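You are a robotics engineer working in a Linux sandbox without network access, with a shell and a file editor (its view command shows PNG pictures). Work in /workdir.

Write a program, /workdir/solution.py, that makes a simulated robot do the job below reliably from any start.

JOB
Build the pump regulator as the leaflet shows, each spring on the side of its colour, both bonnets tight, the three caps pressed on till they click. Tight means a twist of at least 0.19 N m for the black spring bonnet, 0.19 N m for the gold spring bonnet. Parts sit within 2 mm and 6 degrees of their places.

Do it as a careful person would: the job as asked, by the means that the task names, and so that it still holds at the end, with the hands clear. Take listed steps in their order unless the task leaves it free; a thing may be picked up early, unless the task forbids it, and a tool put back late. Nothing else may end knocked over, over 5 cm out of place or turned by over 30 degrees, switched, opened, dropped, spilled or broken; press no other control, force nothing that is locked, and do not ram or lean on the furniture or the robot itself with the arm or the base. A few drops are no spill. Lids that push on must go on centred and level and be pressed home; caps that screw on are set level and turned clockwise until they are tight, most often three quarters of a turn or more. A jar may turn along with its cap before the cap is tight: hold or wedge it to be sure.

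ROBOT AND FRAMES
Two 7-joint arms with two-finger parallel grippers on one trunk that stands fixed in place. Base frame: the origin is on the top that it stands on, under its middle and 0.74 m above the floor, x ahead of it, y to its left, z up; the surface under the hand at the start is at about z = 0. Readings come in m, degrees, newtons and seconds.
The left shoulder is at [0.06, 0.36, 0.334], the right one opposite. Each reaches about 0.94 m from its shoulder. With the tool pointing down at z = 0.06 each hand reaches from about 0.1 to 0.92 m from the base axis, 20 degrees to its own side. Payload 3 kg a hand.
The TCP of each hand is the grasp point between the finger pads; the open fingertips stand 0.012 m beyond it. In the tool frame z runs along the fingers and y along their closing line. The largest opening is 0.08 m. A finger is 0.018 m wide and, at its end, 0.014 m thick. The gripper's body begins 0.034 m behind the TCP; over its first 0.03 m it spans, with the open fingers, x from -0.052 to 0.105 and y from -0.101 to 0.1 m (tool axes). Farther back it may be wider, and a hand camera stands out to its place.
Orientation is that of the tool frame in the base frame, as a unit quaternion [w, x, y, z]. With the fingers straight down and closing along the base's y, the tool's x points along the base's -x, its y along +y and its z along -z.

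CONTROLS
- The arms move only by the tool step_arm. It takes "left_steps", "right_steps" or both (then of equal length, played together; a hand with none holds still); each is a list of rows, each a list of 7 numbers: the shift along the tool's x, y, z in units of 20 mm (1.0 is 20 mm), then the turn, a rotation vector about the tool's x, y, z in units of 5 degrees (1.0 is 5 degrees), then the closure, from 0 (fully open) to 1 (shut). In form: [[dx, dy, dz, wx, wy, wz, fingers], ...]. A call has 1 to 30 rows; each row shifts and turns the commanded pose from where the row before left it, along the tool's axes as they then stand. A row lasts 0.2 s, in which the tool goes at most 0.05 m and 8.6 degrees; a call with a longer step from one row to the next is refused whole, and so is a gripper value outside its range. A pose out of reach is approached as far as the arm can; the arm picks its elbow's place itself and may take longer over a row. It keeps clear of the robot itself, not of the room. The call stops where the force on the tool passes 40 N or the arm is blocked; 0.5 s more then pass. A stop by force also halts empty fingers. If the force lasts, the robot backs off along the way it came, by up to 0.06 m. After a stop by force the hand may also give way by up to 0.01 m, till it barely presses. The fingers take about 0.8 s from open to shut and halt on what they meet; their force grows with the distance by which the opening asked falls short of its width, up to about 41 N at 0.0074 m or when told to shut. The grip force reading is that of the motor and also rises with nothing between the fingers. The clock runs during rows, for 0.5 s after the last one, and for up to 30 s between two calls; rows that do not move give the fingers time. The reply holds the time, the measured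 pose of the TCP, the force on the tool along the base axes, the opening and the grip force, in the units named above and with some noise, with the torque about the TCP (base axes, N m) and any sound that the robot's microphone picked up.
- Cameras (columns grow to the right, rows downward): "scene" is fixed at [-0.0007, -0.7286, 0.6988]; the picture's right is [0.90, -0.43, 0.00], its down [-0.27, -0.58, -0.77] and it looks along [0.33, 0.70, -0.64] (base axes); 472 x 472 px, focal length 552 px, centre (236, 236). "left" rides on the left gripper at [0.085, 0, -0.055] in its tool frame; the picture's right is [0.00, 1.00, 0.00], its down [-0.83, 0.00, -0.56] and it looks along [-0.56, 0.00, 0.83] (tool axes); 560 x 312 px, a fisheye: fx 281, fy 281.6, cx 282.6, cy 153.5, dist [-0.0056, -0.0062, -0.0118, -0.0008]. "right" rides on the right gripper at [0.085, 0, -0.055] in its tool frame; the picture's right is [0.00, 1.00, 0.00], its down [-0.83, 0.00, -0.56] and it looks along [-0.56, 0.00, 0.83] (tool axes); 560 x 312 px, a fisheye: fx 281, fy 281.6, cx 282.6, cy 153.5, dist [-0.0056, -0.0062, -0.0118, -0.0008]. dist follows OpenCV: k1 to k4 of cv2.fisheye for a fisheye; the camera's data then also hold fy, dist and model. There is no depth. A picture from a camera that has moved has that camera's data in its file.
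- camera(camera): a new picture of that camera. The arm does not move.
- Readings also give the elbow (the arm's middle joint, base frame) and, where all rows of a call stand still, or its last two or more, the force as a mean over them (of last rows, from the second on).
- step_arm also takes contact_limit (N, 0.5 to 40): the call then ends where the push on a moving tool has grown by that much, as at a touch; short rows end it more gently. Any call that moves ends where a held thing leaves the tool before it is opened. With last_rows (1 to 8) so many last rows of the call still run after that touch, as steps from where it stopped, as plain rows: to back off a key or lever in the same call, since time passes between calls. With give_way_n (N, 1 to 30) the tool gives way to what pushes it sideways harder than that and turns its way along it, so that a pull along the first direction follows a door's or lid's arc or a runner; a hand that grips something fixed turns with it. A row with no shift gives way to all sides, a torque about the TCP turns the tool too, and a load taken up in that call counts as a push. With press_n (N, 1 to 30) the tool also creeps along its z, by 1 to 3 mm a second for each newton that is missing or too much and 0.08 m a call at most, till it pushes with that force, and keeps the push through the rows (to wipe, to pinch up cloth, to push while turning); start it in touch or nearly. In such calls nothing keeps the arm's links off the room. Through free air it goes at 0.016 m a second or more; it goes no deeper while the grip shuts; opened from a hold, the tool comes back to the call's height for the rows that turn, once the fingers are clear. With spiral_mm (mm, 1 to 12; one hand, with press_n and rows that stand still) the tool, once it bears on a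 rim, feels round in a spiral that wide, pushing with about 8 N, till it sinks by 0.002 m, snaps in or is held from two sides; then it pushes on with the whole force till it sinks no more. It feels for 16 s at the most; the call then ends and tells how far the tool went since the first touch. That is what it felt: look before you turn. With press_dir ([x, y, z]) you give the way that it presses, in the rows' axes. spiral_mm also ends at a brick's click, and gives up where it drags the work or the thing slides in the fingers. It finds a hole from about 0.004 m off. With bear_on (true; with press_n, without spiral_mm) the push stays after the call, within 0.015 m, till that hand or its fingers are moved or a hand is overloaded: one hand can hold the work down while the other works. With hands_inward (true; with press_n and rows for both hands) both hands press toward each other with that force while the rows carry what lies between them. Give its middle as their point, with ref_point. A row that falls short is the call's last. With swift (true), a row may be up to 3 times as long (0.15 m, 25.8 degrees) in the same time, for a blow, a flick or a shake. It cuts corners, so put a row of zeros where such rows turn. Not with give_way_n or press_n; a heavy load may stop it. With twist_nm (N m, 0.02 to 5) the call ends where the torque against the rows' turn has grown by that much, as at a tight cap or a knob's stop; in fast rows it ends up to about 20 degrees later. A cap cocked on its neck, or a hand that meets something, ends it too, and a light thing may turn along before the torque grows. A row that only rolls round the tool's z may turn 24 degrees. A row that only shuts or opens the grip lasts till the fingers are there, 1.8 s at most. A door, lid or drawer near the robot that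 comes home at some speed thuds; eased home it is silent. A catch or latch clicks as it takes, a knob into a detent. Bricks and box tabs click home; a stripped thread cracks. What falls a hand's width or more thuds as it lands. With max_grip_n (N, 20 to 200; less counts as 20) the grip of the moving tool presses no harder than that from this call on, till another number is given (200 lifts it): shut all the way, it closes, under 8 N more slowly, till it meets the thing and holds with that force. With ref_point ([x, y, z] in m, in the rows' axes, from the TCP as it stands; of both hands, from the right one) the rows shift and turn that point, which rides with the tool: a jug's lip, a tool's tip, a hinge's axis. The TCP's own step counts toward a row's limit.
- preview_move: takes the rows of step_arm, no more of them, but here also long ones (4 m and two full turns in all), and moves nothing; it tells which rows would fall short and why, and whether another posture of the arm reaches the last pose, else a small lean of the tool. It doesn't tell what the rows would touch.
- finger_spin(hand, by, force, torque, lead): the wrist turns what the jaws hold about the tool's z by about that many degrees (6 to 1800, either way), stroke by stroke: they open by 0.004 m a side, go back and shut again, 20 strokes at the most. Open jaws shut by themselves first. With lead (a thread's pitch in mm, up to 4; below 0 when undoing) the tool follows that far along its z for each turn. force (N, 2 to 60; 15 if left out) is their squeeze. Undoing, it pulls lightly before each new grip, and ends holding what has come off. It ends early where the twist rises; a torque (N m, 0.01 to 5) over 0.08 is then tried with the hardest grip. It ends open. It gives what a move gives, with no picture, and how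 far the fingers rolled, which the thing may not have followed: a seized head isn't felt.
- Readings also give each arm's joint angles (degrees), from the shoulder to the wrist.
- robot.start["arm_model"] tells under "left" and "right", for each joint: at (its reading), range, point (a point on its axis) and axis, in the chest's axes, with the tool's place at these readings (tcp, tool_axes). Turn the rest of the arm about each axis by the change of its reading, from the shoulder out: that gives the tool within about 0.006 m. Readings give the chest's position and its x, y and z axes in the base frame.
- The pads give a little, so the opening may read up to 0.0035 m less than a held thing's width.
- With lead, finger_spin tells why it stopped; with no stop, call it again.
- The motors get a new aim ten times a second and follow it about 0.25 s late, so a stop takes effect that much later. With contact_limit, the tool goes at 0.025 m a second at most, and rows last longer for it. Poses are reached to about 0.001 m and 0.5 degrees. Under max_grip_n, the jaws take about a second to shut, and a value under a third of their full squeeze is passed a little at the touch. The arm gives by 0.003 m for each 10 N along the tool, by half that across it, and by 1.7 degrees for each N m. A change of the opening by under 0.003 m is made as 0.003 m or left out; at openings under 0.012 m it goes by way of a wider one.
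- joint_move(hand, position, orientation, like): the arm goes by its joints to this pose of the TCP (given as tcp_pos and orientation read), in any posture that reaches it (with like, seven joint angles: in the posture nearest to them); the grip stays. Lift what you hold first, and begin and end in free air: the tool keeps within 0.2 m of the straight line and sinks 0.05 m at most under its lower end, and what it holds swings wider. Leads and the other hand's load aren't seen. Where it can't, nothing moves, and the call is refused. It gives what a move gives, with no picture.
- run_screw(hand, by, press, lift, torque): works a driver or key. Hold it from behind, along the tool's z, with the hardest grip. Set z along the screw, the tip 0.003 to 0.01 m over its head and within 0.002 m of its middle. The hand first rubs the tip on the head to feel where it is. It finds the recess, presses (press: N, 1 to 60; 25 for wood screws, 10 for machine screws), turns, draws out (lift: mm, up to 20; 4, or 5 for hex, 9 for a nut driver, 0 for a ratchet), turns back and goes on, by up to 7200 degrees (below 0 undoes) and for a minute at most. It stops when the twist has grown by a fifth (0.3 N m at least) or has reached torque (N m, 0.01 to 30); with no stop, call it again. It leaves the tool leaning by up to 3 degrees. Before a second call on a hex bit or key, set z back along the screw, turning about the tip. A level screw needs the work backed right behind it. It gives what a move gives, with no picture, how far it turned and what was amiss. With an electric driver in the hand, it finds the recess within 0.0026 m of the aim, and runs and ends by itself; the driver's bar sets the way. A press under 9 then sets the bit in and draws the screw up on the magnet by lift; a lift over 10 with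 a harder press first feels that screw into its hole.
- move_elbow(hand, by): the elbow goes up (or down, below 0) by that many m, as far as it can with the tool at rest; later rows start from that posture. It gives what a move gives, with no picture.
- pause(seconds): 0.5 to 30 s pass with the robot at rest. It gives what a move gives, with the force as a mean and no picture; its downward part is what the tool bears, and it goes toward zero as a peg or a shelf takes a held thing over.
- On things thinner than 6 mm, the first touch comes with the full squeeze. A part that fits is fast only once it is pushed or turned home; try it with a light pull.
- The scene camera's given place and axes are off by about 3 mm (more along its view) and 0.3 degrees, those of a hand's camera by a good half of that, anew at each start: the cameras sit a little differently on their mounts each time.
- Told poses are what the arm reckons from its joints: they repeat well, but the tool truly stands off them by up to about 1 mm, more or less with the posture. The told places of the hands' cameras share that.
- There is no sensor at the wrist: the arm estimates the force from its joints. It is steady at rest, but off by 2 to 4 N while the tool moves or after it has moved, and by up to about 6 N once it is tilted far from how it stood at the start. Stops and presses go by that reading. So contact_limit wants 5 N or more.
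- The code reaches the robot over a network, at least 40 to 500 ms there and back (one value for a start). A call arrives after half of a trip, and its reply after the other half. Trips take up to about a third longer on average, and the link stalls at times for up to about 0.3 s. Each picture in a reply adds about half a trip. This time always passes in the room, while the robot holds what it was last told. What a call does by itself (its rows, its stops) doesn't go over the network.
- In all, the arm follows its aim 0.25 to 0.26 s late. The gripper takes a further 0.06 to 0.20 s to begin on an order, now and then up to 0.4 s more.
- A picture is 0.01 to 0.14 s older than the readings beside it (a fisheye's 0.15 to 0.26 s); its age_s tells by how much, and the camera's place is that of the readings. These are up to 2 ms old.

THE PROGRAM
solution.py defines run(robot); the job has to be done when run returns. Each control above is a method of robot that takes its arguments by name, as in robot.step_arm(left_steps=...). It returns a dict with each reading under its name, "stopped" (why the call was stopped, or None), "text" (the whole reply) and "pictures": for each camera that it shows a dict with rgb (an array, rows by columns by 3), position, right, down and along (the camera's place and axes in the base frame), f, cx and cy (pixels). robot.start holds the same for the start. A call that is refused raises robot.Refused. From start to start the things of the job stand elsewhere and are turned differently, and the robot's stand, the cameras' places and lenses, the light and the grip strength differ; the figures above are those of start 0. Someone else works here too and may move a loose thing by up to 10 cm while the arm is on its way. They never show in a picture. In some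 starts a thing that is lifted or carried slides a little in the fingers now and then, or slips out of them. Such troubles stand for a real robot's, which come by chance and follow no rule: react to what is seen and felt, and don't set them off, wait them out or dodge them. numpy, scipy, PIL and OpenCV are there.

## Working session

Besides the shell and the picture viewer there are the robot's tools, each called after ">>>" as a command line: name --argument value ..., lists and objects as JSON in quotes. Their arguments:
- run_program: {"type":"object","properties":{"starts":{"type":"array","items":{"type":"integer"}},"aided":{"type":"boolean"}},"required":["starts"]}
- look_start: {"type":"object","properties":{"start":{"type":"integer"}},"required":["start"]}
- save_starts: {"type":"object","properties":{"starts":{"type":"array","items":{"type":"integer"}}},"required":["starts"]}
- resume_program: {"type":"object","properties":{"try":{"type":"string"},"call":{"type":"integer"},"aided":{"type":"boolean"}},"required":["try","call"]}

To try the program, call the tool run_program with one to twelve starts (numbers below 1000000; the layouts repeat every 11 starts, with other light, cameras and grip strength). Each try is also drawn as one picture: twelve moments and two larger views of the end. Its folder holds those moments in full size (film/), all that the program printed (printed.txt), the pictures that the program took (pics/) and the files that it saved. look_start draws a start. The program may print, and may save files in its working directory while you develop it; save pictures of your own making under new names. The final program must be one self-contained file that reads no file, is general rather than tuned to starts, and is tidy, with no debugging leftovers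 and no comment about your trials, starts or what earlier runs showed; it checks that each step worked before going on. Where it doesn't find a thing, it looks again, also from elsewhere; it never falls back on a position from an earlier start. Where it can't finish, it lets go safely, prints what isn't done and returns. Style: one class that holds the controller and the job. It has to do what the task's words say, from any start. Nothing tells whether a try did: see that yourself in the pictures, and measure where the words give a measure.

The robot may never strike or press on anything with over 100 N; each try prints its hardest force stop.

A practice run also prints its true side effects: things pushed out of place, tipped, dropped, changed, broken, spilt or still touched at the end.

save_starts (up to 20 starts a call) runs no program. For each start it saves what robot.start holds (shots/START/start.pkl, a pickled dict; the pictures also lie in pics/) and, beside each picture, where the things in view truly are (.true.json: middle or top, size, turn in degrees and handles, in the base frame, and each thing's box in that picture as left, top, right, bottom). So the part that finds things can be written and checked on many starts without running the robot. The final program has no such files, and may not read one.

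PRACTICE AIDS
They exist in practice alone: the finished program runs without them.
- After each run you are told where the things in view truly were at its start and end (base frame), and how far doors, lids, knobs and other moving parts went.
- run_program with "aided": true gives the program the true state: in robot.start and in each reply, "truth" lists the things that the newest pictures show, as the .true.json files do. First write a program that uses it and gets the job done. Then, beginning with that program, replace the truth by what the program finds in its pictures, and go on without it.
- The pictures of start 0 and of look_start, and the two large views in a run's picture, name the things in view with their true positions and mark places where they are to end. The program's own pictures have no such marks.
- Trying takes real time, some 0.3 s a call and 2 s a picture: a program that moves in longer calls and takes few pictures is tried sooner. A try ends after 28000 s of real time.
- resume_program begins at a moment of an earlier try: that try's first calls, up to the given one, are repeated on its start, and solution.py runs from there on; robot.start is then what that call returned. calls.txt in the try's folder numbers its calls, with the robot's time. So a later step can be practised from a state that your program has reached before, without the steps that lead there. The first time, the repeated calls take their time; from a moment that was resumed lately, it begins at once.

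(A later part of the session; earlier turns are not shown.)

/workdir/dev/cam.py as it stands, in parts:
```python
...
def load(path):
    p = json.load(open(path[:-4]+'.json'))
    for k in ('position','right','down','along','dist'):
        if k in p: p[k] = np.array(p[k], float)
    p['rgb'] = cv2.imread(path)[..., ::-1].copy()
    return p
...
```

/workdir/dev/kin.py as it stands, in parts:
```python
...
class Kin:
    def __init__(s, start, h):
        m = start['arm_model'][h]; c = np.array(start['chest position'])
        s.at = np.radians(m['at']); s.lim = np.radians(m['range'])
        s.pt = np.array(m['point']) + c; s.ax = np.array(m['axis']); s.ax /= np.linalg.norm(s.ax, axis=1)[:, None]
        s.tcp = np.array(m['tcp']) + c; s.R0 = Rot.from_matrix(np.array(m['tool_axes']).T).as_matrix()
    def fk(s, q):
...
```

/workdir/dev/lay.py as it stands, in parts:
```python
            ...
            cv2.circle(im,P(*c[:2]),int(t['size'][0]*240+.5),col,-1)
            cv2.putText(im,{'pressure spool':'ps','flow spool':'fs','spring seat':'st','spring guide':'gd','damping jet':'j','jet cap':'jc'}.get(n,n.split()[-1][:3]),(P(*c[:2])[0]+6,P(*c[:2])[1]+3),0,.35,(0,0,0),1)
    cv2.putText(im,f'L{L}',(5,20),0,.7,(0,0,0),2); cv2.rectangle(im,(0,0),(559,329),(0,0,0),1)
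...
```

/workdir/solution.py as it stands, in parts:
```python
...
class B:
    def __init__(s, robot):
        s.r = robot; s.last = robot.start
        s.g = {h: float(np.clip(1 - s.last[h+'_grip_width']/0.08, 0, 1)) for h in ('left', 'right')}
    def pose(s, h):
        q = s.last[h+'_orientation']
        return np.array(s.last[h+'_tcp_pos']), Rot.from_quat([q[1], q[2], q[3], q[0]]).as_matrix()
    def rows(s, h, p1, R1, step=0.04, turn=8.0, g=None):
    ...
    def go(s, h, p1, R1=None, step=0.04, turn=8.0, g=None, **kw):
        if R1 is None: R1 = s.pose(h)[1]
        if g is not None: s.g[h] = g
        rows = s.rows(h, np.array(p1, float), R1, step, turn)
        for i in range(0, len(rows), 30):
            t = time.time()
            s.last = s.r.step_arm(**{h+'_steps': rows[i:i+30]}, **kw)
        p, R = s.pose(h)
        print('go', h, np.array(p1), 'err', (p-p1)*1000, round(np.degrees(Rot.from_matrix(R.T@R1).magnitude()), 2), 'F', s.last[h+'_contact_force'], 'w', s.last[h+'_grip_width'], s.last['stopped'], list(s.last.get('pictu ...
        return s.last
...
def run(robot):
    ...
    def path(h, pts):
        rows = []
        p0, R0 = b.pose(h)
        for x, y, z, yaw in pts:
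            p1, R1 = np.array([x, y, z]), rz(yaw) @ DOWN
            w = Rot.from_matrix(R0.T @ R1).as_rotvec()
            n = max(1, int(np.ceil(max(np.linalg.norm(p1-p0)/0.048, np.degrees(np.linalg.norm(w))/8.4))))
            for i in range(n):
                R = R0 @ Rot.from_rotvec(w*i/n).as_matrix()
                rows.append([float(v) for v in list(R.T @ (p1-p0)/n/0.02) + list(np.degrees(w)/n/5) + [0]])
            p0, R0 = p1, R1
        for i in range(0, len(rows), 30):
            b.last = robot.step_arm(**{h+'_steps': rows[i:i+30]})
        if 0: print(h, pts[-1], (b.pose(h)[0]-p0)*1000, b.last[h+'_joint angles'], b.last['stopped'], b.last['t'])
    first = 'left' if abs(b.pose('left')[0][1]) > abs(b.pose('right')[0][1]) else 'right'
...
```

View /tmp/a.png

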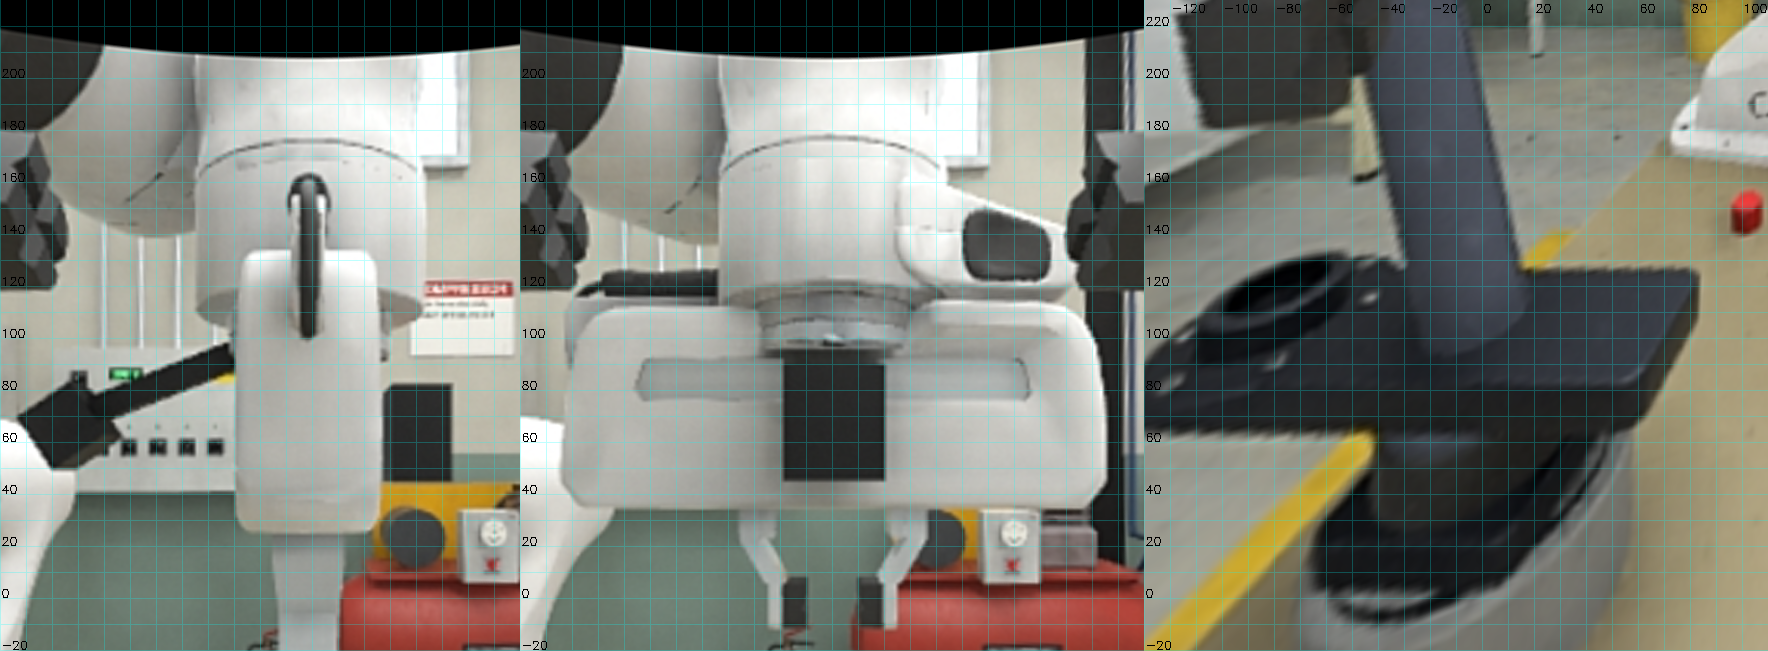

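View /tmp/b.png

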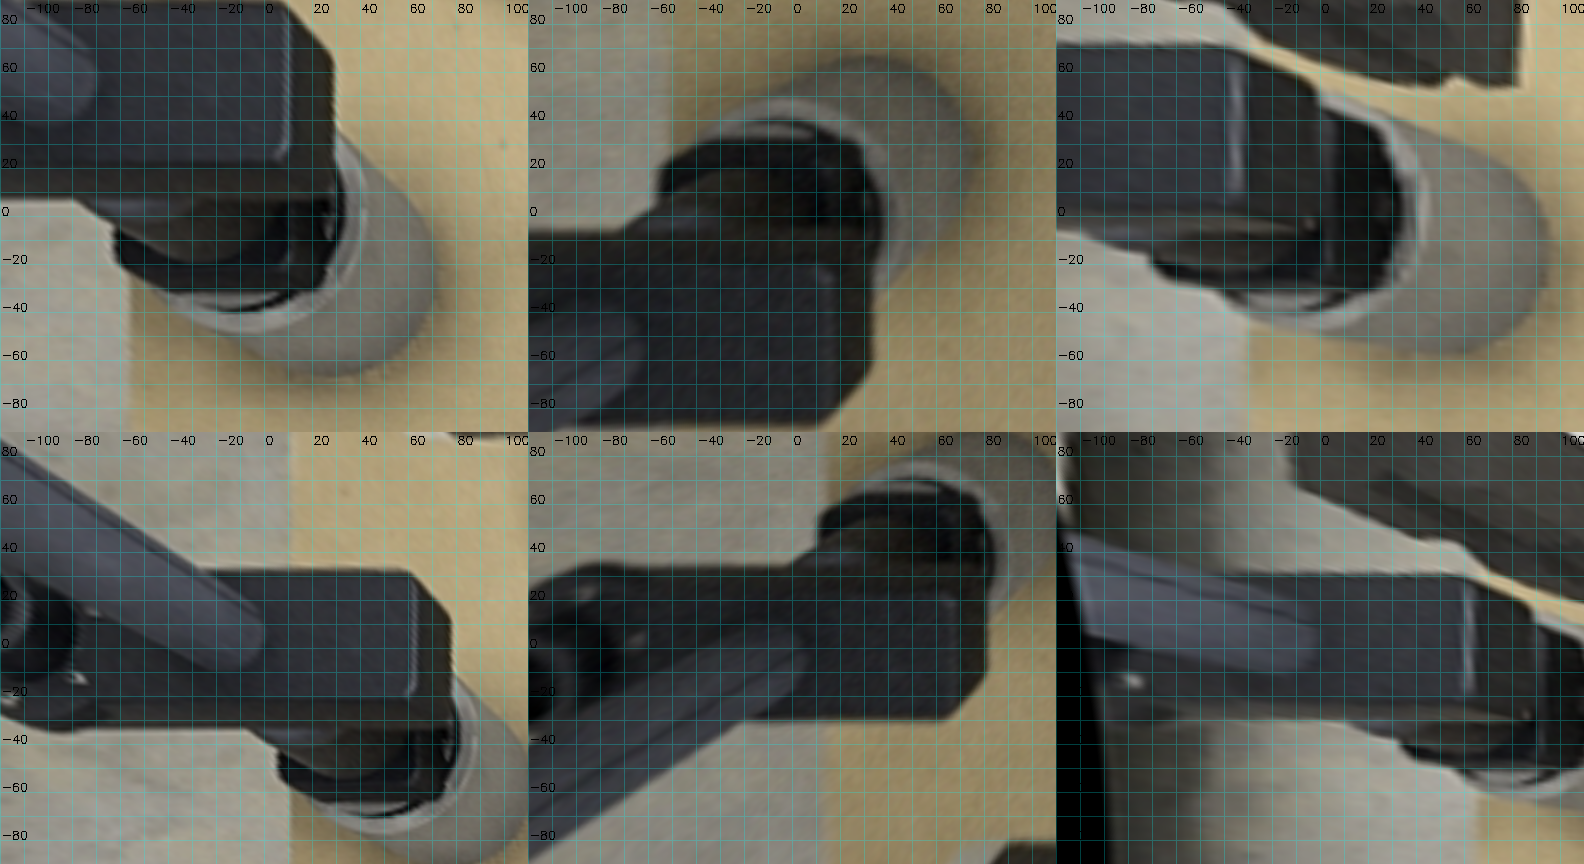

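```bash
mkdir -p /workdir/src; cd /workdir; cp solution.py dev/survey_script.py; cat > src/00_head.py <<'E'
"""Builds the pump regulator with a two-armed robot."""
import cv2
import numpy as np
from scipy.spatial.transform import Rotation

MM = 0.001
UP = np.array([0.0, 0.0, 1.0])
SIDE = {'left': 1, 'right': -1}

# Parts are turned shapes: (from, to, radius) along the axis, in mm from the foot.
# 'grip' is the height of the grasp point over the foot, 'width' what the jaws then hold.
PARTS = {
    'damping jet': dict(colour='brass', rings=[(0, 18, 6.5)], grip=21, width=13),
    'jet cap': dict(colour='yellow', rings=[(0, 8, 6.5), (8, 11, 12), (11, 23, 9)], grip=24.5, width=18),
    'pressure spool': dict(colour='grey', rings=[(0, 43, 6), (43, 53, 4)], grip=46, width=12),
    'flow spool': dict(colour='grey', rings=[(0, 43, 7.5), (43, 53, 4)], grip=46, width=15),
    'spring seat': dict(colour='brass', rings=[(0, 9, 10.5), (9, 15, 6.3)], grip=14, width=21),
    'red regulator spring': dict(colour='red', rings=[(0, 36, 10)], grip=30, width=20),
    'green regulator spring': dict(colour='green', rings=[(0, 36, 10)], grip=30, width=20),
    'spring guide': dict(colour='grey', rings=[(0, 12, 6.3), (12, 21, 10.5)], grip=25, width=21),
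    'black spring bonnet': dict(colour='grey', rings=[(0, 72, 17.5), (72, 84, 8)], grip=64, width=35),
    'gold spring bonnet': dict(colour='brass', rings=[(0, 72, 19.5), (72, 84, 10)], grip=64, width=39),
    'red tamper cap': dict(colour='red', rings=[(0, 18, 10.5)], grip=17, width=21),
    'green tamper cap': dict(colour='green', rings=[(0, 18, 12.5)], grip=17, width=25),
}

# Boxes that enclose the hand, in mm in the tool frame: x from, to, y from, to, z from, to.
PALM = [(-23, 23, -102, 102, -60, -34), (-32, 32, -104, 104, -112, -58), (-55, -28, -19, 19, -83, -43),
        (28, 72, -8, 8, -98, -64), (68, 113, -18, 18, -86, -45), (-48, 48, -48, 48, -220, -112)]

# The height map of the bench: its corner, its cell and its size in cells.
MAP_CORNER, MAP_CELL, MAP_SHAPE = np.array([-0.25, -0.95]), 0.002, (600, 950)
MARGINS = (0.002, 0.004, 0.007, 0.011, 0.016)

E
cat > src/10_core.py <<'E'

class Failed(Exception):
    """A step could not be done."""


class Assembler:
    """The controller of both arms and the job."""

    def __init__(self, robot):
        self.robot = robot
        self.now = robot.start
        self.closure = {hand: 0.0 for hand in SIDE}
        self.chain = {hand: self.read_chain(hand) for hand in SIDE}
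        self.things = []
        self.carriers = []
        self.body = None
        self.leaflet = None
        self.held = None
        self.active = None

    # ---------------------------------------------------------------- geometry

    @staticmethod
    def unit(v):
        return v / np.linalg.norm(v, axis=-1, keepdims=True)

    @staticmethod
    def heading(angle):
        return np.array([np.cos(np.radians(angle)), np.sin(np.radians(angle)), 0.0])

    @staticmethod
    def bearing(v):
        return np.degrees(np.arctan2(v[..., 1], v[..., 0]))

    @staticmethod
    def wrap(angle, middle=0.0):
        return (angle - middle + 180) % 360 - 180 + middle

    @staticmethod
    def frame(yaw, tilt=0.0):
        """Tool axes with a level closing line; the tool leans by tilt toward the heading yaw."""
        angles = np.stack(np.broadcast_arrays(yaw, 180.0 - np.asarray(tilt)), -1)
        return Rotation.from_euler('ZY', angles, degrees=True).as_matrix()

    def angles(self, axes):
        yaw = self.bearing(axes[:, 1]) - 90
        return yaw, np.degrees(np.arctan2(axes[:, 2] @ self.heading(yaw), -axes[2, 2]))

    def across(self, axis):
        """Two directions at right angles to an axis."""
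        u = self.unit(np.cross(axis, UP if abs(axis[2]) < 0.7 else [1.0, 0.0, 0.0]))
        return u, np.cross(axis, u)

    def circle(self, centre, axis, radius, count=24):
        u, v = self.across(axis)
        turn = np.arange(count)[:, None] * 2 * np.pi / count
        return centre + radius * (np.cos(turn) * u + np.sin(turn) * v)

    def hulls(self, thing, count=24):
        """The two rims of each cylinder that a part is made of."""
        foot, axis = thing['foot'], thing['axis']
        return [np.vstack([self.circle(foot + axis * z * MM, axis, radius * MM, count) for z in (low, high)])
                for low, high, radius in PARTS[thing['kind']]['rings']]

    @staticmethod
    def length(kind):
        return PARTS[kind]['rings'][-1][1] * MM

    def middle(self, thing):
        return thing['foot'] + thing['axis'] * self.length(thing['kind']) / 2

    def block(self, place, x, y, z):
        """The corners of a box, given by its spans in mm about a place (centre and yaw)."""
        ahead, left = self.heading(place['yaw']), self.heading(place['yaw'] + 90)
        return np.array([place['centre'] + (a * ahead + b * left + c * UP) * MM for a in x for b in y for c in z])

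    def port(self, side):
        """The foot of the body's red (1), middle (0) or green (-1) bore."""
        return self.body['centre'] + self.heading(self.body['yaw'] + 90) * side * 48 * MM

    # ---------------------------------------------------------------- kinematics

    def read_chain(self, hand):
        model, chest = self.robot.start['arm_model'][hand], np.array(self.robot.start['chest position'])
        return dict(zero=np.radians(model['at']), limits=np.radians(model['range']),
                    points=np.array(model['point']) + chest, axes=self.unit(np.array(model['axis'])),
                    tcp=np.array(model['tcp']) + chest,
                    tool=Rotation.from_matrix(np.array(model['tool_axes']).T).as_matrix())

    def shoulder(self, hand):
        return self.chain[hand]['points'][0] * [1, 1, 0]

    def forward(self, hand, joints):
        """For rows of joint angles: the tool's pose and a point and the direction of each joint's axis."""
        chain = self.chain[hand]
        turn, shift = np.tile(np.eye(3), (len(joints), 1, 1)), np.zeros((len(joints), 3))
        points, axes = [], []
        for j in range(7):
            points.append(turn @ chain['points'][j] + shift)
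            axes.append(turn @ chain['axes'][j])
            step = np.outer(joints[:, j] - chain['zero'][j], chain['axes'][j])
            turn = turn @ Rotation.from_rotvec(step).as_matrix()
            shift = points[-1] - turn @ chain['points'][j]
        return turn @ chain['tcp'] + shift, turn @ chain['tool'], np.stack(points, 1), np.stack(axes, 1)

    def inverse(self, hand, places, frames):
        """Elbow-up joint angles for tool poses, and by how many degrees they keep off their limits."""
        limits, side = self.chain[hand]['limits'], SIDE[hand]
        azimuth = self.bearing(places - self.shoulder(hand))
        roll = self.wrap(side * (self.bearing(frames[:, :, 1]) - 90 - azimuth), -45)
        joints = np.tile([0.0, 10, 0, 135, 0, 35, 0], (len(places), 1))
        joints[:, 0], joints[:, 6] = -side * azimuth, roll
        joints = np.radians(joints)
        for _ in range(40):
            tcp, tool, points, axes = self.forward(hand, joints)
            twist = Rotation.from_matrix(frames @ tool.transpose(0, 2, 1)).as_rotvec()
            error = np.hstack([places - tcp, 0.3 * twist])
            slopes = np.concatenate([np.cross(axes, tcp[:, None] - points), 0.3 * axes], 2)
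            gram = slopes.transpose(0, 2, 1) @ slopes + 2e-4 * np.eye(6)
            step = (slopes @ np.linalg.solve(gram, error[..., None]))[..., 0]
            step *= np.minimum(1, 0.3 / (np.abs(step).max(1, keepdims=True) + 1e-9))
            joints = np.clip(joints + step, limits[:, 0] + 0.02, limits[:, 1] - 0.02)
        slack = np.degrees(np.minimum(joints - limits[:, 0], limits[:, 1] - joints).min(1))
        return joints, np.where(np.linalg.norm(error, axis=1) < 0.002, slack, -1.0)

    # ---------------------------------------------------------------- room to move

    @staticmethod
    def cells(points):
        index = np.round((points[..., :2] - MAP_CORNER) / MAP_CELL).astype(np.int32)
        return np.clip(index, 0, np.array(MAP_SHAPE) - 1)

    def fixtures(self):
        """Convex pieces of the robot's own feet and of all that is not a part."""
        origin = dict(centre=np.zeros(3), yaw=0.0)
        pieces = [self.block(origin, (-120, 63), (-32, 32), (0, 106))]
        columns = [(np.zeros(3), 0.05, 0.05), (np.array([-0.012, 0, 0]), 0.027, 0.45)]
        for hand in SIDE:
            foot = dict(centre=self.shoulder(hand), yaw=0.0)
            pieces.append(self.block(foot, (-160, 20), (-97, 97), (0, 90)))
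            columns += [(foot['centre'], 0.076, 0.14), (foot['centre'], 0.06, 0.3)]
        pieces += [np.vstack([self.circle(at + z * UP, UP, radius) for z in (0, top)]) for at, radius, top in columns]
        pieces += [self.block(carrier, (-75, 75), (-20, 20), (0, 18)) for carrier in self.carriers]
        if self.body:
            pieces += [self.block(self.body, (-45, 45), (-100, 100), (0, 16)),
                       self.block(self.body, (-28, 28), (-79, 79), (0, 68))]
            pieces += [np.vstack([self.circle(self.port(side) + z * UP, UP, 0.013) for z in (0, 0.078)])
                       for side in (1, -1)]
        return pieces

    def relief(self, skip=None):
        """The height map of all that is known to stand on the bench, but for one part."""
        pieces = self.fixtures()
        for thing in self.things:
            if thing is not skip:
                pieces += self.hulls(thing)
        if self.leaflet:
            pieces += [self.block(self.leaflet, (x, 200), (-213, 213), (0, min(270, (x + 6) * 1.45)))
                       for x in range(-2, 196, 4)]
        heights = np.zeros(MAP_SHAPE, np.float32)
        for piece in sorted(pieces, key=lambda corners: corners[:, 2].max()):
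            outline = cv2.convexHull(np.ascontiguousarray(self.cells(piece)[:, ::-1]))
            cv2.fillConvexPoly(heights, outline, float(piece[:, 2].max()))
        return heights

    @staticmethod
    def swollen(heights, margin):
        """A height map with all things grown by a margin; the bare bench stays as it is."""
        size = 2 * int(round(margin / MAP_CELL)) + 1
        wide = cv2.dilate(heights, cv2.getStructuringElement(cv2.MORPH_ELLIPSE, (size, size)))
        return np.where(wide > 0, wide + margin, 0)

    @staticmethod
    def hand_points(opening):
        """Points on the hand's faces, in the tool frame."""
        half = opening / MM / 2
        boxes = [(box, 9) for box in PALM]
        for sign in (1, -1):
            boxes += [((-9, 9, sign * half, sign * (half + 14), -9, 12), 5),
                      ((-11, 11, sign * (half + 8), sign * (half + 27), -34, -14), 7)]
        points = []
        for box, pitch in boxes:
            spans = [np.linspace(a, b, int(abs(b - a) / pitch) + 2) for a, b in zip(box[::2], box[1::2])]
            grid = np.stack(np.meshgrid(*spans, indexing='ij'), -1)
            points += [face.reshape(-1, 3) for face in (grid[:, :, -1], grid[[0, -1], :, ::3], grid[:, [0, -1], ::3])]
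        return np.vstack(points) * MM

    def arm_points(self, hand, joints):
        """Points on the underside of the wrist and forearm, for rows of joint angles."""
        _, _, points, axes = self.forward(hand, joints)
        elbow, wrist, flange, pin = points[:, 3], points[:, 5], points[:, 6], axes[:, 5]
        centres = [flange, flange + 0.05 * axes[:, 6], wrist, wrist + 0.075 * pin, wrist - 0.075 * pin]
        centres += [wrist + share * (elbow - wrist) for share in (0.25, 0.5, 0.75)]
        ball = np.vstack([self.circle(-UP * np.sin(dip), UP, np.cos(dip), 14) for dip in (0, 0.5, 0.9, 1.3)])
        return np.concatenate([centre[:, None] + 0.066 * ball for centre in centres], 1)

    def depth_in(self, heights, points):
        """By how much each set of points has to rise to be clear of a height map."""
        index = self.cells(points)
        return (heights[index[..., 0], index[..., 1]] - points[..., 2]).max(-1)

    def clearance(self, maps, points):
        """The widest of the margins that each set of points keeps."""
        return np.max([np.where(self.depth_in(heights, points) < 0, margin, 0)
                       for margin, heights in zip(MARGINS, maps)], 0)

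    # ---------------------------------------------------------------- motion

    def pose(self, hand):
        w, x, y, z = self.now[hand + '_orientation']
        return np.array(self.now[hand + '_tcp_pos']), Rotation.from_quat([x, y, z, w]).as_matrix()

    def opening(self, hand):
        return self.now[hand + '_grip_width']

    def force(self, hand):
        return np.array(self.now[hand + '_contact_force'])

    def rows(self, hand, poses, step, turn=8.0):
        """Rows that lead from the present pose through the given ones."""
        place, axes = self.pose(hand)
        rows = []
        for goal, goal_axes in poses:
            spin = Rotation.from_matrix(axes.T @ goal_axes).as_rotvec()
            count = max(1, int(np.ceil(max(np.linalg.norm(goal - place) / step,
                                           np.degrees(np.linalg.norm(spin)) / turn))))
            for k in range(count):
                tool = axes @ Rotation.from_rotvec(spin * k / count).as_matrix()
                shift = tool.T @ (goal - place) / count / 0.02
                rows.append([*shift.tolist(), *(np.degrees(spin) / count / 5).tolist(), self.closure[hand]])
            place, axes = goal, goal_axes
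        return rows

    def still(self, hand, count=1):
        return [[0.0] * 6 + [self.closure[hand]]] * count

    def play(self, hand, rows, **options):
        """Runs rows; returns why they were stopped, or None."""
        for first in range(0, len(rows), 30):
            self.now = self.robot.step_arm(**{hand + '_steps': rows[first:first + 30]}, **options)
            if self.now['stopped']:
                return self.now['stopped']
        return None

    def move(self, hand, place, axes=None, step=0.02, **options):
        axes = self.pose(hand)[1] if axes is None else axes
        return self.play(hand, self.rows(hand, [(place, axes)], step), **options)

    def settle(self, hand, place, axes, within=0.2 * MM):
        """Takes out what the arm lags behind a pose in free air."""
        for _ in range(6):
            at, tool = self.pose(hand)
            askew = np.degrees(Rotation.from_matrix(tool.T @ axes).magnitude())
            if np.linalg.norm(at - place) < within and askew < 0.4:
                break
            self.move(hand, place, axes, 0.01)

    def set_jaws(self, hand, opening, **options):
        self.closure[hand] = float(np.clip(1 - opening / 0.08, 0, 1))
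        self.play(hand, self.still(hand), **options)

    def route(self, hand, goal, yaw, tilt, heights, cargo=None):
        """Poses that swing the tool about its shoulder to a goal, no higher than the bench's things ask."""
        start, axes = self.pose(hand)
        yaw0, tilt0 = self.angles(axes)
        base, side = self.shoulder(hand), SIDE[hand]
        reach = [np.linalg.norm((p - base)[:2]) for p in (start, goal)]
        azimuth = [self.bearing(p - base) for p in (start, goal)]
        roll = [self.wrap(side * (yaw0 - azimuth[0]), self.now[hand + '_joint angles'][6]),
                self.wrap(side * (yaw - azimuth[1]), -45)]
        count = int(np.clip(max(np.linalg.norm(goal - start) / 0.045, abs(roll[1] - roll[0]) / 16,
                                abs(azimuth[1] - azimuth[0]) / 8, abs(tilt - tilt0) / 8), 1, 22)) + 1
        share = np.linspace(0, 1, 3 * count + 1)
        swing = np.interp(share, (0, 1), azimuth)
        radius = np.interp(share, (0, 1), reach)
        radius = np.maximum(radius, np.interp(share, (0, 0.2, 0.8, 1), (0, 0.31, 0.31, 0)) * (count > 4))
        places = base + radius[:, None] * np.array([self.heading(a) for a in swing])
        frames = self.frame(swing + side * np.interp(share, (0, 1), roll), np.interp(share, (0, 1), (tilt0, tilt)))
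        points = self.hand_points(max(self.opening(hand), 0.08 * (1 - self.closure[hand])))
        if cargo is not None:
            points = np.vstack([points, cargo])
        cloud = places[:, None] + points @ frames.transpose(0, 2, 1)
        need = self.depth_in(self.swollen(heights, 0.016), cloud) + 0.008
        need = np.maximum(need, np.interp(share, (0, 1), (start[2], goal[2])))
        need = np.max([np.pad(need, 3, 'edge')[k:k + len(need)] for k in range(7)], 0)
        places[:, 2] = np.minimum(np.maximum.accumulate(need), np.maximum.accumulate(need[::-1])[::-1])
        places, frames = places[::3], frames[::3]
        joints, _ = self.inverse(hand, places, frames)
        lift = self.depth_in(self.swollen(heights, 0.016), self.arm_points(hand, joints))
        places[:, 2] += max(0.0, lift.max())
        return list(zip(places, frames)) + [(goal, self.frame(yaw, tilt))]

    def reachable(self, hand, poses):
        try:
            reply = self.robot.preview_move(**{hand + '_steps': self.rows(hand, poses, 9.0, 179.0)})
        except self.robot.Refused:
            return False
        log('   preview', reply['text'][:300].replace('\n', ' ')) if 'fall short' in reply['text'] else None
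        return not any('fall short' in key for key in reply)

    def travel(self, hand, goal, yaw, tilt=0.0):
        """Takes the tool to a pose in free air."""
        cargo = np.vstack(self.hulls(self.held)) if self.held else None
        poses = self.route(hand, goal, yaw, tilt, self.relief(), cargo)
        stop = self.play(hand, self.rows(hand, poses, 0.03 if self.held else 0.045))
        miss = np.linalg.norm(self.pose(hand)[0] - goal)
        log('travel', hand, goal, round(yaw), round(tilt), 'top', round(max(p[2] for p, _ in poses), 3), 'miss', round(miss, 4), stop, self.now[hand + '_joint angles'])
        return stop is None and miss < 0.012

    def park(self, hand):
        side = SIDE[hand]
        self.travel(hand, np.array([0.3, side * 0.72, 0.3]), side * 30.0)

    def use(self, hand):
        """Makes room for a hand by parking the other."""
        if self.active not in (None, hand):
            self.park(self.active)
        self.active = hand

    # ---------------------------------------------------------------- grasps

    def stance(self, thing):
        rise = thing['axis'][2]
        return 'upright' if rise > 0.95 else 'inverted' if rise < -0.95 else 'lying'

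    def grasp_options(self, thing):
        """Ways to take a part: (cost, grasp point, yaw, tilt, jaw opening)."""
        part, stance, options = PARTS[thing['kind']], self.stance(thing), []
        widest = 2 * MM * max(ring[2] for ring in part['rings'])
        if stance == 'upright':
            for yaw in range(0, 360, 15):
                for tilt in (0, 12, -12, 22, -22, 32, -32, 42, 52):
                    reach = (12 * np.cos(np.radians(tilt)) + 9 * np.sin(np.radians(abs(tilt))) - 12) * MM
                    point = thing['foot'] + thing['axis'] * (part['grip'] * MM + reach)
                    for gap, cost in ((0.016, 0.0), (0.008, 0.5)):
                        options.append((cost + (6 + abs(tilt) / 15 if tilt else 0), point, yaw, tilt, widest + gap))
            return options
        toward_foot = self.bearing(-thing['axis'])
        rise = np.degrees(np.arcsin(thing['axis'][2]))
        for sign in (1, -1):
            for lean in (45, 35, 25, 18, 55, 0, -20, -35):
                point = thing['foot'] + thing['axis'] * min(part['grip'] * MM, self.length(thing['kind']) * 0.68)
                point[2] = max(point[2], (12 * np.cos(np.radians(lean)) + 9 * np.sin(np.radians(abs(lean))) + 1.5) * MM)
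                cost = abs(lean - 45) / 15 if 90 - rise - lean < 73 else 9 + abs(lean) / 20
                for gap, extra in ((0.024, 0.0), (0.012, 0.7)):
                    options.append((cost + extra, point, toward_foot + 90 * (1 - sign), sign * lean, widest + gap))
        return options

    def rank(self, options, heights, hands):
        """Those options that keep clear of all things and that an arm can reach, the best first."""
        maps = [self.swollen(heights, margin) for margin in MARGINS]
        places = np.array([option[1] for option in options])
        frames = self.frame([option[2] for option in options], [option[3] for option in options])
        openings = np.array([option[4] for option in options])
        room = np.zeros(len(options))
        for opening in set(openings):
            chosen = openings == opening
            cloud = places[chosen, None] + self.hand_points(opening) @ frames[chosen].transpose(0, 2, 1)
            room[chosen] = self.clearance(maps, cloud)
        free, ranked = np.flatnonzero(room > 0), []
        for hand in hands if len(free) else ():
            joints, slack = self.inverse(hand, places[free], frames[free])
            slack = np.minimum(slack, self.inverse(hand, places[free] + 0.06 * UP, frames[free])[1])
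            arm_room = self.clearance(maps, self.arm_points(hand, joints))
            for k, spare, arm in zip(free, slack, arm_room):
                if spare > 0 and arm > 0.005:
                    cost = options[k][0] + 0.016 / room[k] + 0.016 / arm + 12 / (min(spare, 30) + 2)
                    ranked.append((cost + (0.5 if hand != self.active else 0), hand, options[k]))
        return sorted(ranked, key=lambda entry: entry[0])

    def choose(self, options, heights, hands=tuple(SIDE), cargo=None, hover=0.06):
        """The best option that the robot confirms, with its hand; or None."""
        refused = []
        for cost, hand, option in self.rank(options, heights, hands):
            _, point, yaw, tilt, _ = option
            if any(hand == h and abs(self.wrap(yaw - y)) < 10 and abs(tilt - t) < 5
                   and np.linalg.norm(point - p) < 0.02 for h, p, y, t in refused):
                continue
            self.use(hand)
            poses = self.route(hand, point + hover * UP, yaw, tilt, self.relief(), cargo)
            if self.reachable(hand, poses + [(point, self.frame(yaw, tilt))]):
                log('chosen', round(cost, 1), hand, option[1:], 'after', len(refused))
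                return hand, option
            refused.append((hand, point, yaw, tilt))
            if len(refused) > 60:
                break
        return None
E
cat > src/proto.py <<'E'

    # prototype with truth
    def snap(self, hand, tag=''):
        r = self.robot.camera(camera=hand)
        self.note(r)
        self.n = getattr(self, 'n', 0) + 1
        import pickle
        pickle.dump(dict(pic=r['pictures'][hand], truth=r['truth'], now={k: v for k, v in self.now.items() if k not in ('pictures', 'truth', 'text')}, hand=hand, tag=tag), open('s%03d_%s.pkl' % (self.n, tag.replace(' ', '_')), 'wb'))
        return r

    def note(self, r):
        for t in r['truth']:
            c = np.array(t['centre'])
            if t['name'] in PARTS:
                axis = UP.copy() if t['tilt'] < 20 else -UP if t['tilt'] > 160 else self.heading(t['yaw'])
                foot = c - axis * self.length(t['name']) / 2
                if t['tilt'] < 20: foot[2] = t['foot_top_z'][0]
                same = [x for x in self.things if x['kind'] == t['name']]
                if len(same) < (2 if t['name'] in ('spring seat', 'spring guide') else 1) and not any(np.linalg.norm(x['foot'] - foot) < 0.02 for x in same) and not (self.held and self.held['kind'] == t['name']):
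                    self.things.append(dict(kind=t['name'], foot=foot, axis=axis))
                elif same:
                    x = min(same, key=lambda x: np.linalg.norm(x['foot'] - foot))
                    if np.linalg.norm(x['foot'] - foot) < 0.11 and not (self.held and self.held['kind'] == t['name']): x.update(foot=foot, axis=axis)
            elif 'carrier' in t['name']:
                if not any(np.linalg.norm(x['centre'][:2] - c[:2]) < 0.02 for x in self.carriers):
                    self.carriers.append(dict(centre=c * [1, 1, 0], yaw=t['yaw']))
                if 'right' in t['name']: self.body = dict(centre=np.array([0.32, c[1] - 0.24, 0]), yaw=0.0)
            elif 'leaflet' in t['name']:
                yaw = t['yaw'] + 90
                self.leaflet = dict(centre=c * [1, 1, 0] - self.heading(yaw) * 0.0965, yaw=yaw)
        self.truth = r['truth']

    def tell(self, kind):
        for t in self.truth:
            if t['name'] == kind: log('      truth', t['name'], t['centre'], 'tilt', t['tilt'], 'yaw', t['yaw'], t['foot_top_z'])

    def state(self, hand, tag):
        log('  ', tag, self.pose(hand)[0], 'F', self.force(hand), 'T', self.now[hand + '_torque'], 'w', self.opening(hand), self.now[hand + '_grasp_force'], self.now['stopped'], 't', self.now['t'])

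    def survey(self):
        self.note(self.robot.start)
        order = sorted(SIDE, key=lambda h: -abs(self.pose(h)[0][1]))
        for hand in order:
            p = self.pose(hand)[0]
            self.play(hand, self.rows(hand, [(np.array([p[0], p[1], 0.36]), self.frame(0.0)), (np.array([0.45, SIDE[hand] * 0.45, 0.36]), self.frame(0.0))], 0.045))
            self.park(hand)
        for hand in order:
            self.use(hand)
            s = SIDE[hand]
            for x, y, yaw in ((.39, .42, 0), (.36, .12, 0), (.34, .12, -175), (.4, .42, -175)):
                self.travel(hand, np.array([x, s * y, .27]), s * yaw)
                self.snap(hand, 'survey')

    def pick(self, thing):
        while True:
            was = thing['foot'].copy()
            found = self.choose(self.grasp_options(thing), self.relief(thing))
            if not found: raise Failed('no grasp ' + thing['kind'])
            hand, (_, point, yaw, tilt, opening) = found
            self.closure[hand] = 1 - opening / 0.08
            self.travel(hand, point + 0.06 * UP, yaw, tilt)
            self.snap(hand, 'hover ' + thing['kind'])
            axes = self.frame(yaw, tilt)
            if np.linalg.norm(thing['foot'] - was) > 0.002: log('MOVED'); continue
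            self.move(hand, point + 0.028 * UP, axes); self.settle(hand, point + 0.028 * UP, axes)
            self.snap(hand, 'near ' + thing['kind'])
            if np.linalg.norm(thing['foot'] - was) > 0.002: log('MOVED'); continue
            break
        self.move(hand, point, axes, 0.005, contact_limit=8); self.state(hand, 'down')
        self.settle(hand, point, axes)
        self.snap(hand, 'at ' + thing['kind'])
        self.set_jaws(hand, 0.0); self.state(hand, 'shut')
        at, tool = self.pose(hand)
        self.things.remove(thing) if False else None
        self.things = [t for t in self.things if t is not thing]
        self.held = dict(kind=thing['kind'], foot=tool.T @ (thing['foot'] - at) * [1, 0, 1], axis=tool.T @ thing['axis'])
        self.move(hand, point + 0.04 * UP, axes, 0.01); self.state(hand, 'lifted')
        self.snap(hand, 'held ' + thing['kind']); self.tell(thing['kind'])
        return hand

    def stage(self, hand):
        held = self.held
        tilt = float(np.degrees(np.arctan2(-held['axis'][0], -held['axis'][2])))
        tilt = min((tilt, -tilt), key=lambda t: -(self.frame(0.0, t) @ held['axis'])[2])
        heights = self.relief()
        wide = self.swollen(heights, 0.05)
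        options = []
        here = self.pose(hand)[0]
        for x in np.arange(0.14, 0.5, 0.04):
            for y in np.arange(-0.44, 0.45, 0.04):
                spot = np.array([x, y, 0])
                if self.depth_in(wide, spot[None] + [0, 0, 0.001]) < 0 and np.linalg.norm(spot - self.shoulder(hand)) > 0.33:
                    for yaw in range(0, 360, 30):
                        options.append((5 * np.linalg.norm((spot - here)[:2]) + 5 * np.linalg.norm(spot - self.body['centre']), spot - self.frame(yaw, tilt) @ held['foot'], yaw, tilt, self.opening(hand) + 0.016))
        options = sorted(options, key=lambda o: o[0])[:400]
        found = self.choose(options, heights, (hand,), np.vstack(self.hulls(held)), 0.03)
        _, (_, point, yaw, tilt, opening) = found
        self.travel(hand, point + 0.03 * UP, yaw, tilt)
        axes = self.frame(yaw, tilt)
        self.settle(hand, point + 0.01 * UP, axes)
        self.snap(hand, 'stage ' + held['kind']); self.tell(held['kind'])
        self.move(hand, point - 0.004 * UP, axes, 0.002, contact_limit=5); self.state(hand, 'set down'); log(point)
        self.set_jaws(hand, opening)
        at, tool = self.pose(hand)
        thing = dict(kind=held['kind'], foot=(at + tool @ held['foot']) * [1, 1, 0], axis=UP.copy())
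        self.things.append(thing); self.held = None
        self.move(hand, at + 0.05 * UP, axes, 0.01)
        self.snap(hand, 'staged ' + held['kind']); self.tell(held['kind'])
        return thing

    def fetch(self, kind):
        thing = [t for t in self.things if t['kind'] == kind and t['foot'][2] < 0.03 and not t.get('done')][0]
        while True:
            hand = self.pick(thing)
            if self.held['axis'][2] < -0.998: return hand
            thing = self.stage(hand)

    def insert(self, hand, side, rim, depth, press=10):
        kind = self.held['kind']
        axes = self.frame(0.0)
        target = self.port(side) + rim * UP - axes @ self.held['foot']
        self.travel(hand, target + 0.025 * UP, 0.0)
        self.settle(hand, target + 0.025 * UP, axes)
        self.snap(hand, 'over ' + kind); self.tell(kind)
        self.move(hand, target + 0.005 * UP, axes, 0.005); self.settle(hand, target + 0.005 * UP, axes)
        self.snap(hand, 'close ' + kind)
        log('  target', target)
        self.move(hand, target - depth * UP, axes, 0.002, contact_limit=5); self.state(hand, 'descend')
        sunk = target[2] - self.pose(hand)[0][2]
        log('  sunk', round(sunk * 1000, 1))
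        if self.now['stopped'] and sunk < 0.003:
            self.play(hand, self.still(hand, 2), press_n=press, spiral_mm=3); self.state(hand, 'spiral'); log(self.now['text'][:400].replace('\n', ' '))
            log('  sunk', round((target[2] - self.pose(hand)[0][2]) * 1000, 1))
        self.snap(hand, 'in ' + kind); self.tell(kind)

    def release(self, hand):
        kind = self.held['kind']
        at, tool = self.pose(hand)
        self.things.append(dict(kind=kind, foot=at + tool @ self.held['foot'], axis=UP.copy(), done=True)); self.held = None
        self.set_jaws(hand, self.opening(hand) + 0.012); self.state(hand, 'open')
        self.move(hand, at + 0.04 * UP, tool, 0.01)
        self.snap(hand, 'after ' + kind); self.tell(kind)

    def run(self):
        self.survey()
        log([(t['kind'], t['foot']) for t in self.things])
        for kind, side, rim, depth in (('damping jet', 0, 0.068, 0.008), ('jet cap', 0, 0.068, 0.010), ('pressure spool', 1, 0.078, 0.032), ('flow spool', -1, 0.078, 0.032)):
            log('=====', kind)
            hand = self.fetch(kind)
            self.insert(hand, side, rim, depth)
            if kind == 'jet cap':
                for f in (15, 30):
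                    self.play(hand, self.still(hand, 8), press_n=f); self.state(hand, 'press'); log(self.now['text'][:500].replace('\n', ' '))
            self.release(hand)


np.set_printoptions(precision=4, suppress=True)
LOG = open('log.txt', 'w')
def log(*a):
    print(*a, file=LOG, flush=True)


def run(robot):
    Assembler(robot).run()
E
cat src/00_head.py src/10_core.py src/proto.py > solution.py; python3 -c "
import solution as s, numpy as np
A=s.Assembler
print(A.frame(0.0), A.frame(30.,20.)[:,2], len(A.hand_points(0.04)))"; rm -f log.txt
```

```text
[[-1.  0.  0.]
 [ 0.  1.  0.]
 [-0.  0. -1.]] [ 0.2962  0.171  -0.9397] 1551
```

>>> run_program --starts '[10]' --aided true

```text
start 10: the program crashed; ended at 53 s after 22 calls; force stops 0; side effects: none; picture: runs/010_start10/film.png
truly, at the start (base frame, m): pressure spool middle [0.249, 0.015, 0.033], turned -104.0 degrees; spring seat middle [0.121, 0.085, 0.008], turned -143.0 degrees; red regulator spring middle [0.335, -0.071, 0.018], turned -73.0 degrees; spring guide middle [0.192, 0.12, 0.011], turned -51.0 degrees; flow spool middle [0.296, 0.329, 0.027], turned 151.0 degrees; spring seat middle [0.344, -0.357, 0.008], turned 9.0 degrees; green regulator spring middle [0.279, 0.476, 0.018], turned -141.0 degrees; spring guide middle [0.38, 0.091, 0.011], turned 5.0 degrees; damping jet middle [0.15, 0.236, 0.009], turned -158.0 degrees; black spring bonnet middle [0.39, -0.034, 0.017], turned -83.0 degrees; red tamper cap middle [0.11, 0.207, 0.009], turned -79.0 degrees; gold spring bonnet middle [0.358, 0.425, 0.019], turned 152.0 degrees; green tamper cap middle [0.375, -0.163, 0.009], turned 2.0 degrees; jet cap middle [0.394, 0.222, 0.012], turned -16.0 degrees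; regulator leaflet middle [0.577, 0.132, 0.133], turned -91.0 degrees; right spool carrier middle [0.23, 0.32, 0.009], turned -90.0 degrees
truly, at the end (base frame, m): pressure spool middle [0.249, 0.015, 0.033], turned -104.0 degrees; spring seat middle [0.121, 0.085, 0.008], turned -143.0 degrees; red regulator spring middle [0.335, -0.071, 0.018], turned -73.0 degrees; spring guide middle [0.192, 0.12, 0.011], turned -51.0 degrees; flow spool middle [0.296, 0.329, 0.027], turned 151.0 degrees; spring seat middle [0.344, -0.357, 0.008], turned 9.0 degrees; green regulator spring middle [0.279, 0.476, 0.018], turned -141.0 degrees; spring guide middle [0.38, 0.091, 0.011], turned 5.0 degrees; damping jet middle [0.15, 0.236, 0.009], turned -158.0 degrees; black spring bonnet middle [0.39, -0.034, 0.017], turned -83.0 degrees; red tamper cap middle [0.11, 0.207, 0.009], turned -79.0 degrees; gold spring bonnet middle [0.358, 0.425, 0.019], turned 152.0 degrees; green tamper cap middle [0.375, -0.163, 0.009], turned 2.0 degrees; jet cap middle [0.394, 0.222, 0.012], turned -16.0 degrees
Traceback (most recent call last):
  File "solution.py", line 585, in run
    Assembler(robot).run()
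    ~~~~~~~~~~~~~~~~~~~~^^
  File "solution.py", line 570, in run
    hand = self.fetch(kind)
  File "solution.py", line 535, in fetch
    hand = self.pick(thing)
  File "solution.py", line 479, in pick
    if not found: raise Failed('no grasp ' + thing['kind'])
                  ^^^^^^^^^^^^^^^^^^^^^^^^^^^^^^^^^^^^^^^^^
<run_path>.Failed: no grasp damping jet
```

```bash
cd /workdir; cut -c1-420 runs/010_start10/log.txt | head -40
```

```text
travel left [0.3  0.72 0.3 ] 30 0 top 0.36 miss 0.0011 None [-30.8, -19.4, -24.8, 142.3, -9.6, 55.9, -18.7]
travel right [ 0.3  -0.72  0.3 ] -30 0 top 0.36 miss 0.001 None [-13.7, -23.4, -41.0, 142.0, -17.8, 57.4, -12.7]
travel left [0.39 0.42 0.27] 0 0 top 0.301 miss 0.0021 None [-8.3, -34.2, -2.1, 161.4, -1.6, 52.8, -9.0]
travel left [0.36 0.12 0.27] 0 0 top 0.27 miss 0.0012 None [12.9, -26.6, 26.0, 153.0, 14.2, 52.3, 27.6]
travel left [0.34 0.12 0.27] -175 0 top 0.27 miss 0.0007 None [44.2, -27.2, -3.7, 155.9, -2.1, 50.9, -132.8]
travel left [0.4  0.42 0.27] -175 0 top 0.27 miss 0.0007 None [20.4, -36.5, -31.2, 158.6, -21.8, 56.0, -167.8]
travel left [0.3  0.72 0.3 ] 30 0 top 0.3 miss 0.0018 None [-30.8, -19.3, -24.4, 142.3, -9.5, 55.8, -18.8]
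travel right [ 0.39 -0.42  0.27] 0 0 top 0.301 miss 0.002 None [6.7, -35.2, -17.8, 160.6, -12.9, 54.0, -0.2]
travel right [ 0.36 -0.12  0.27] 0 0 top 0.27 miss 0.001 None [28.2, -24.7, 10.6, 153.4, 5.7, 50.8, 34.5]
travel right [ 0.34 -0.12  0.27] 175 0 top 0.271 miss 0.0007 None [59.4, -28.5, -19.3, 155.5, -11.4, 52.1, -125.8]
travel right [ 0.4  -0.42  0.27] 175 0 top 0.27 miss 0.0005 None [33.8, -43.1, -44.3, 157.7, -33.0, 60.6, -159.1]
[('pressure spool', array([0.249, 0.015, 0.006])), ('spring seat', array([0.121, 0.085, 0.   ])), ('red regulator spring', array([ 0.335, -0.071,  0.   ])), ('spring guide', array([0.192, 0.12 , 0.   ])), ('flow spool', array([0.296, 0.329, 0.   ])), ('spring seat', array([ 0.344, -0.357,  0.   ])), ('green regulator spring', array([0.279, 0.476, 0.   ])), ('spring guide', array([0.38 , 0.091, 0.   ])), ('damping jet
===== damping jet
```

```bash
cd /workdir; cat > dev/fake.py <<'E'
import pickle, json, sys, os, numpy as np, time
sys.path.insert(0,'/workdir')
os.chdir('/tmp')
import solution as S
os.chdir('/workdir')
class Fake:
    def __init__(s,n): s.start=pickle.load(open(f'/workdir/shots/{n}/start.pkl','rb'))
def world(L):
    a=S.Assembler(Fake(L)); s=[k for k in range(14,25) if k%11==L][0]
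    a.note({'truth':json.load(open(f'/workdir/runs/009_start{s}/truth.json'))})
    return a
E
python3 - <<'E'
import sys; sys.path.insert(0,'dev')
from fake import *
a=world(10)
t=[t for t in a.things if t['kind']=='damping jet'][0]
o=a.grasp_options(t); H=a.relief(t)
maps=[a.swollen(H,m) for m in S.MARGINS]
pl=np.array([x[1] for x in o]); fr=a.frame([x[2] for x in o],[x[3] for x in o])
cl=pl[:,None]+a.hand_points(0.021)@fr.transpose(0,2,1)
room=a.clearance(maps,cl)
for h in S.SIDE:
    j,sl=a.inverse(h,pl,fr); ar=a.clearance(maps,a.arm_points(h,j))
    print(h,(room>0).sum(),(sl>0).sum(),((room>0)&(sl>0)).sum(),((room>0)&(sl>0)&(ar>0.005)).sum())
    for k in np.flatnonzero((room>0)&(sl>0))[::2][:12]: print(o[k][2:4],room[k],round(sl[k]),ar[k],np.degrees(j[k]).round())
print([(o[k][2],o[k][3],float(room[k])) for k in np.flatnonzero(room>0)[::2]])
E
```

```text
left 60 36 0 0
right 60 416 60 0
(0, -22) 0.004 58 0.0 [ 69.  41.   9. 108.  25.  39.  55.]
(0, -32) 0.011 56 0.0 [ 65.  43.  11. 105.  32.  47.  48.]
(90, 12) 0.004 43 0.0 [ 79.  37.   2. 121.   3.  10. -12.]
(90, 22) 0.011 27 0.0 [ 74.  39.   7. 126.   6.  -6. -17.]
(90, 32) 0.011 12 0.0 [ 67.  42.  15. 129.   6. -21. -21.]
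(105, 0) 0.007 60 0.0 [ 81.  39.  -0. 113.  -0.  28. -24.]
(105, 12) 0.011 44 0.0 [ 76.  38.   6. 121.   8.  11. -33.]
(120, 0) 0.011 60 0.0 [ 81.  39.  -0. 113.  -0.  28. -39.]
(120, 12) 0.011 47 0.0 [ 74.  38.   8. 119.  13.  14. -53.]
(135, 0) 0.011 60 0.0 [ 81.  39.  -0. 113.  -0.  28. -54.]
(135, 12) 0.011 51 0.002 [ 73.  38.   8. 118.  15.  18. -70.]
(135, 22) 0.011 46 0.004 [ 61.  39.  20. 119.  30.  13. -88.]
[(0, -22, 0.004), (0, -32, 0.011), (90, 12, 0.004), (90, 22, 0.011), (90, 32, 0.011), (105, 0, 0.007), (105, 12, 0.011), (120, 0, 0.011), (120, 12, 0.011), (135, 0, 0.011), (135, 12, 0.011), (135, 22, 0.011), (135, 32, 0.011), (150, 0, 0.011), (150, 12, 0.007), (150, 22, 0.007), (150, 32, 0.007), (165, 0, 0.007), (165, 12, 0.011), (165, 22, 0.011), (165, 32, 0.004), (180, 22, 0.004), (270, -22, 0.004), (270, -32, 0.011), (285, -32, 0.002), (300, -32, 0.002), (315, -32, 0.002), (330, -32, 0.002), (345, -22, 0.004), (345, -32, 0.007)]
```

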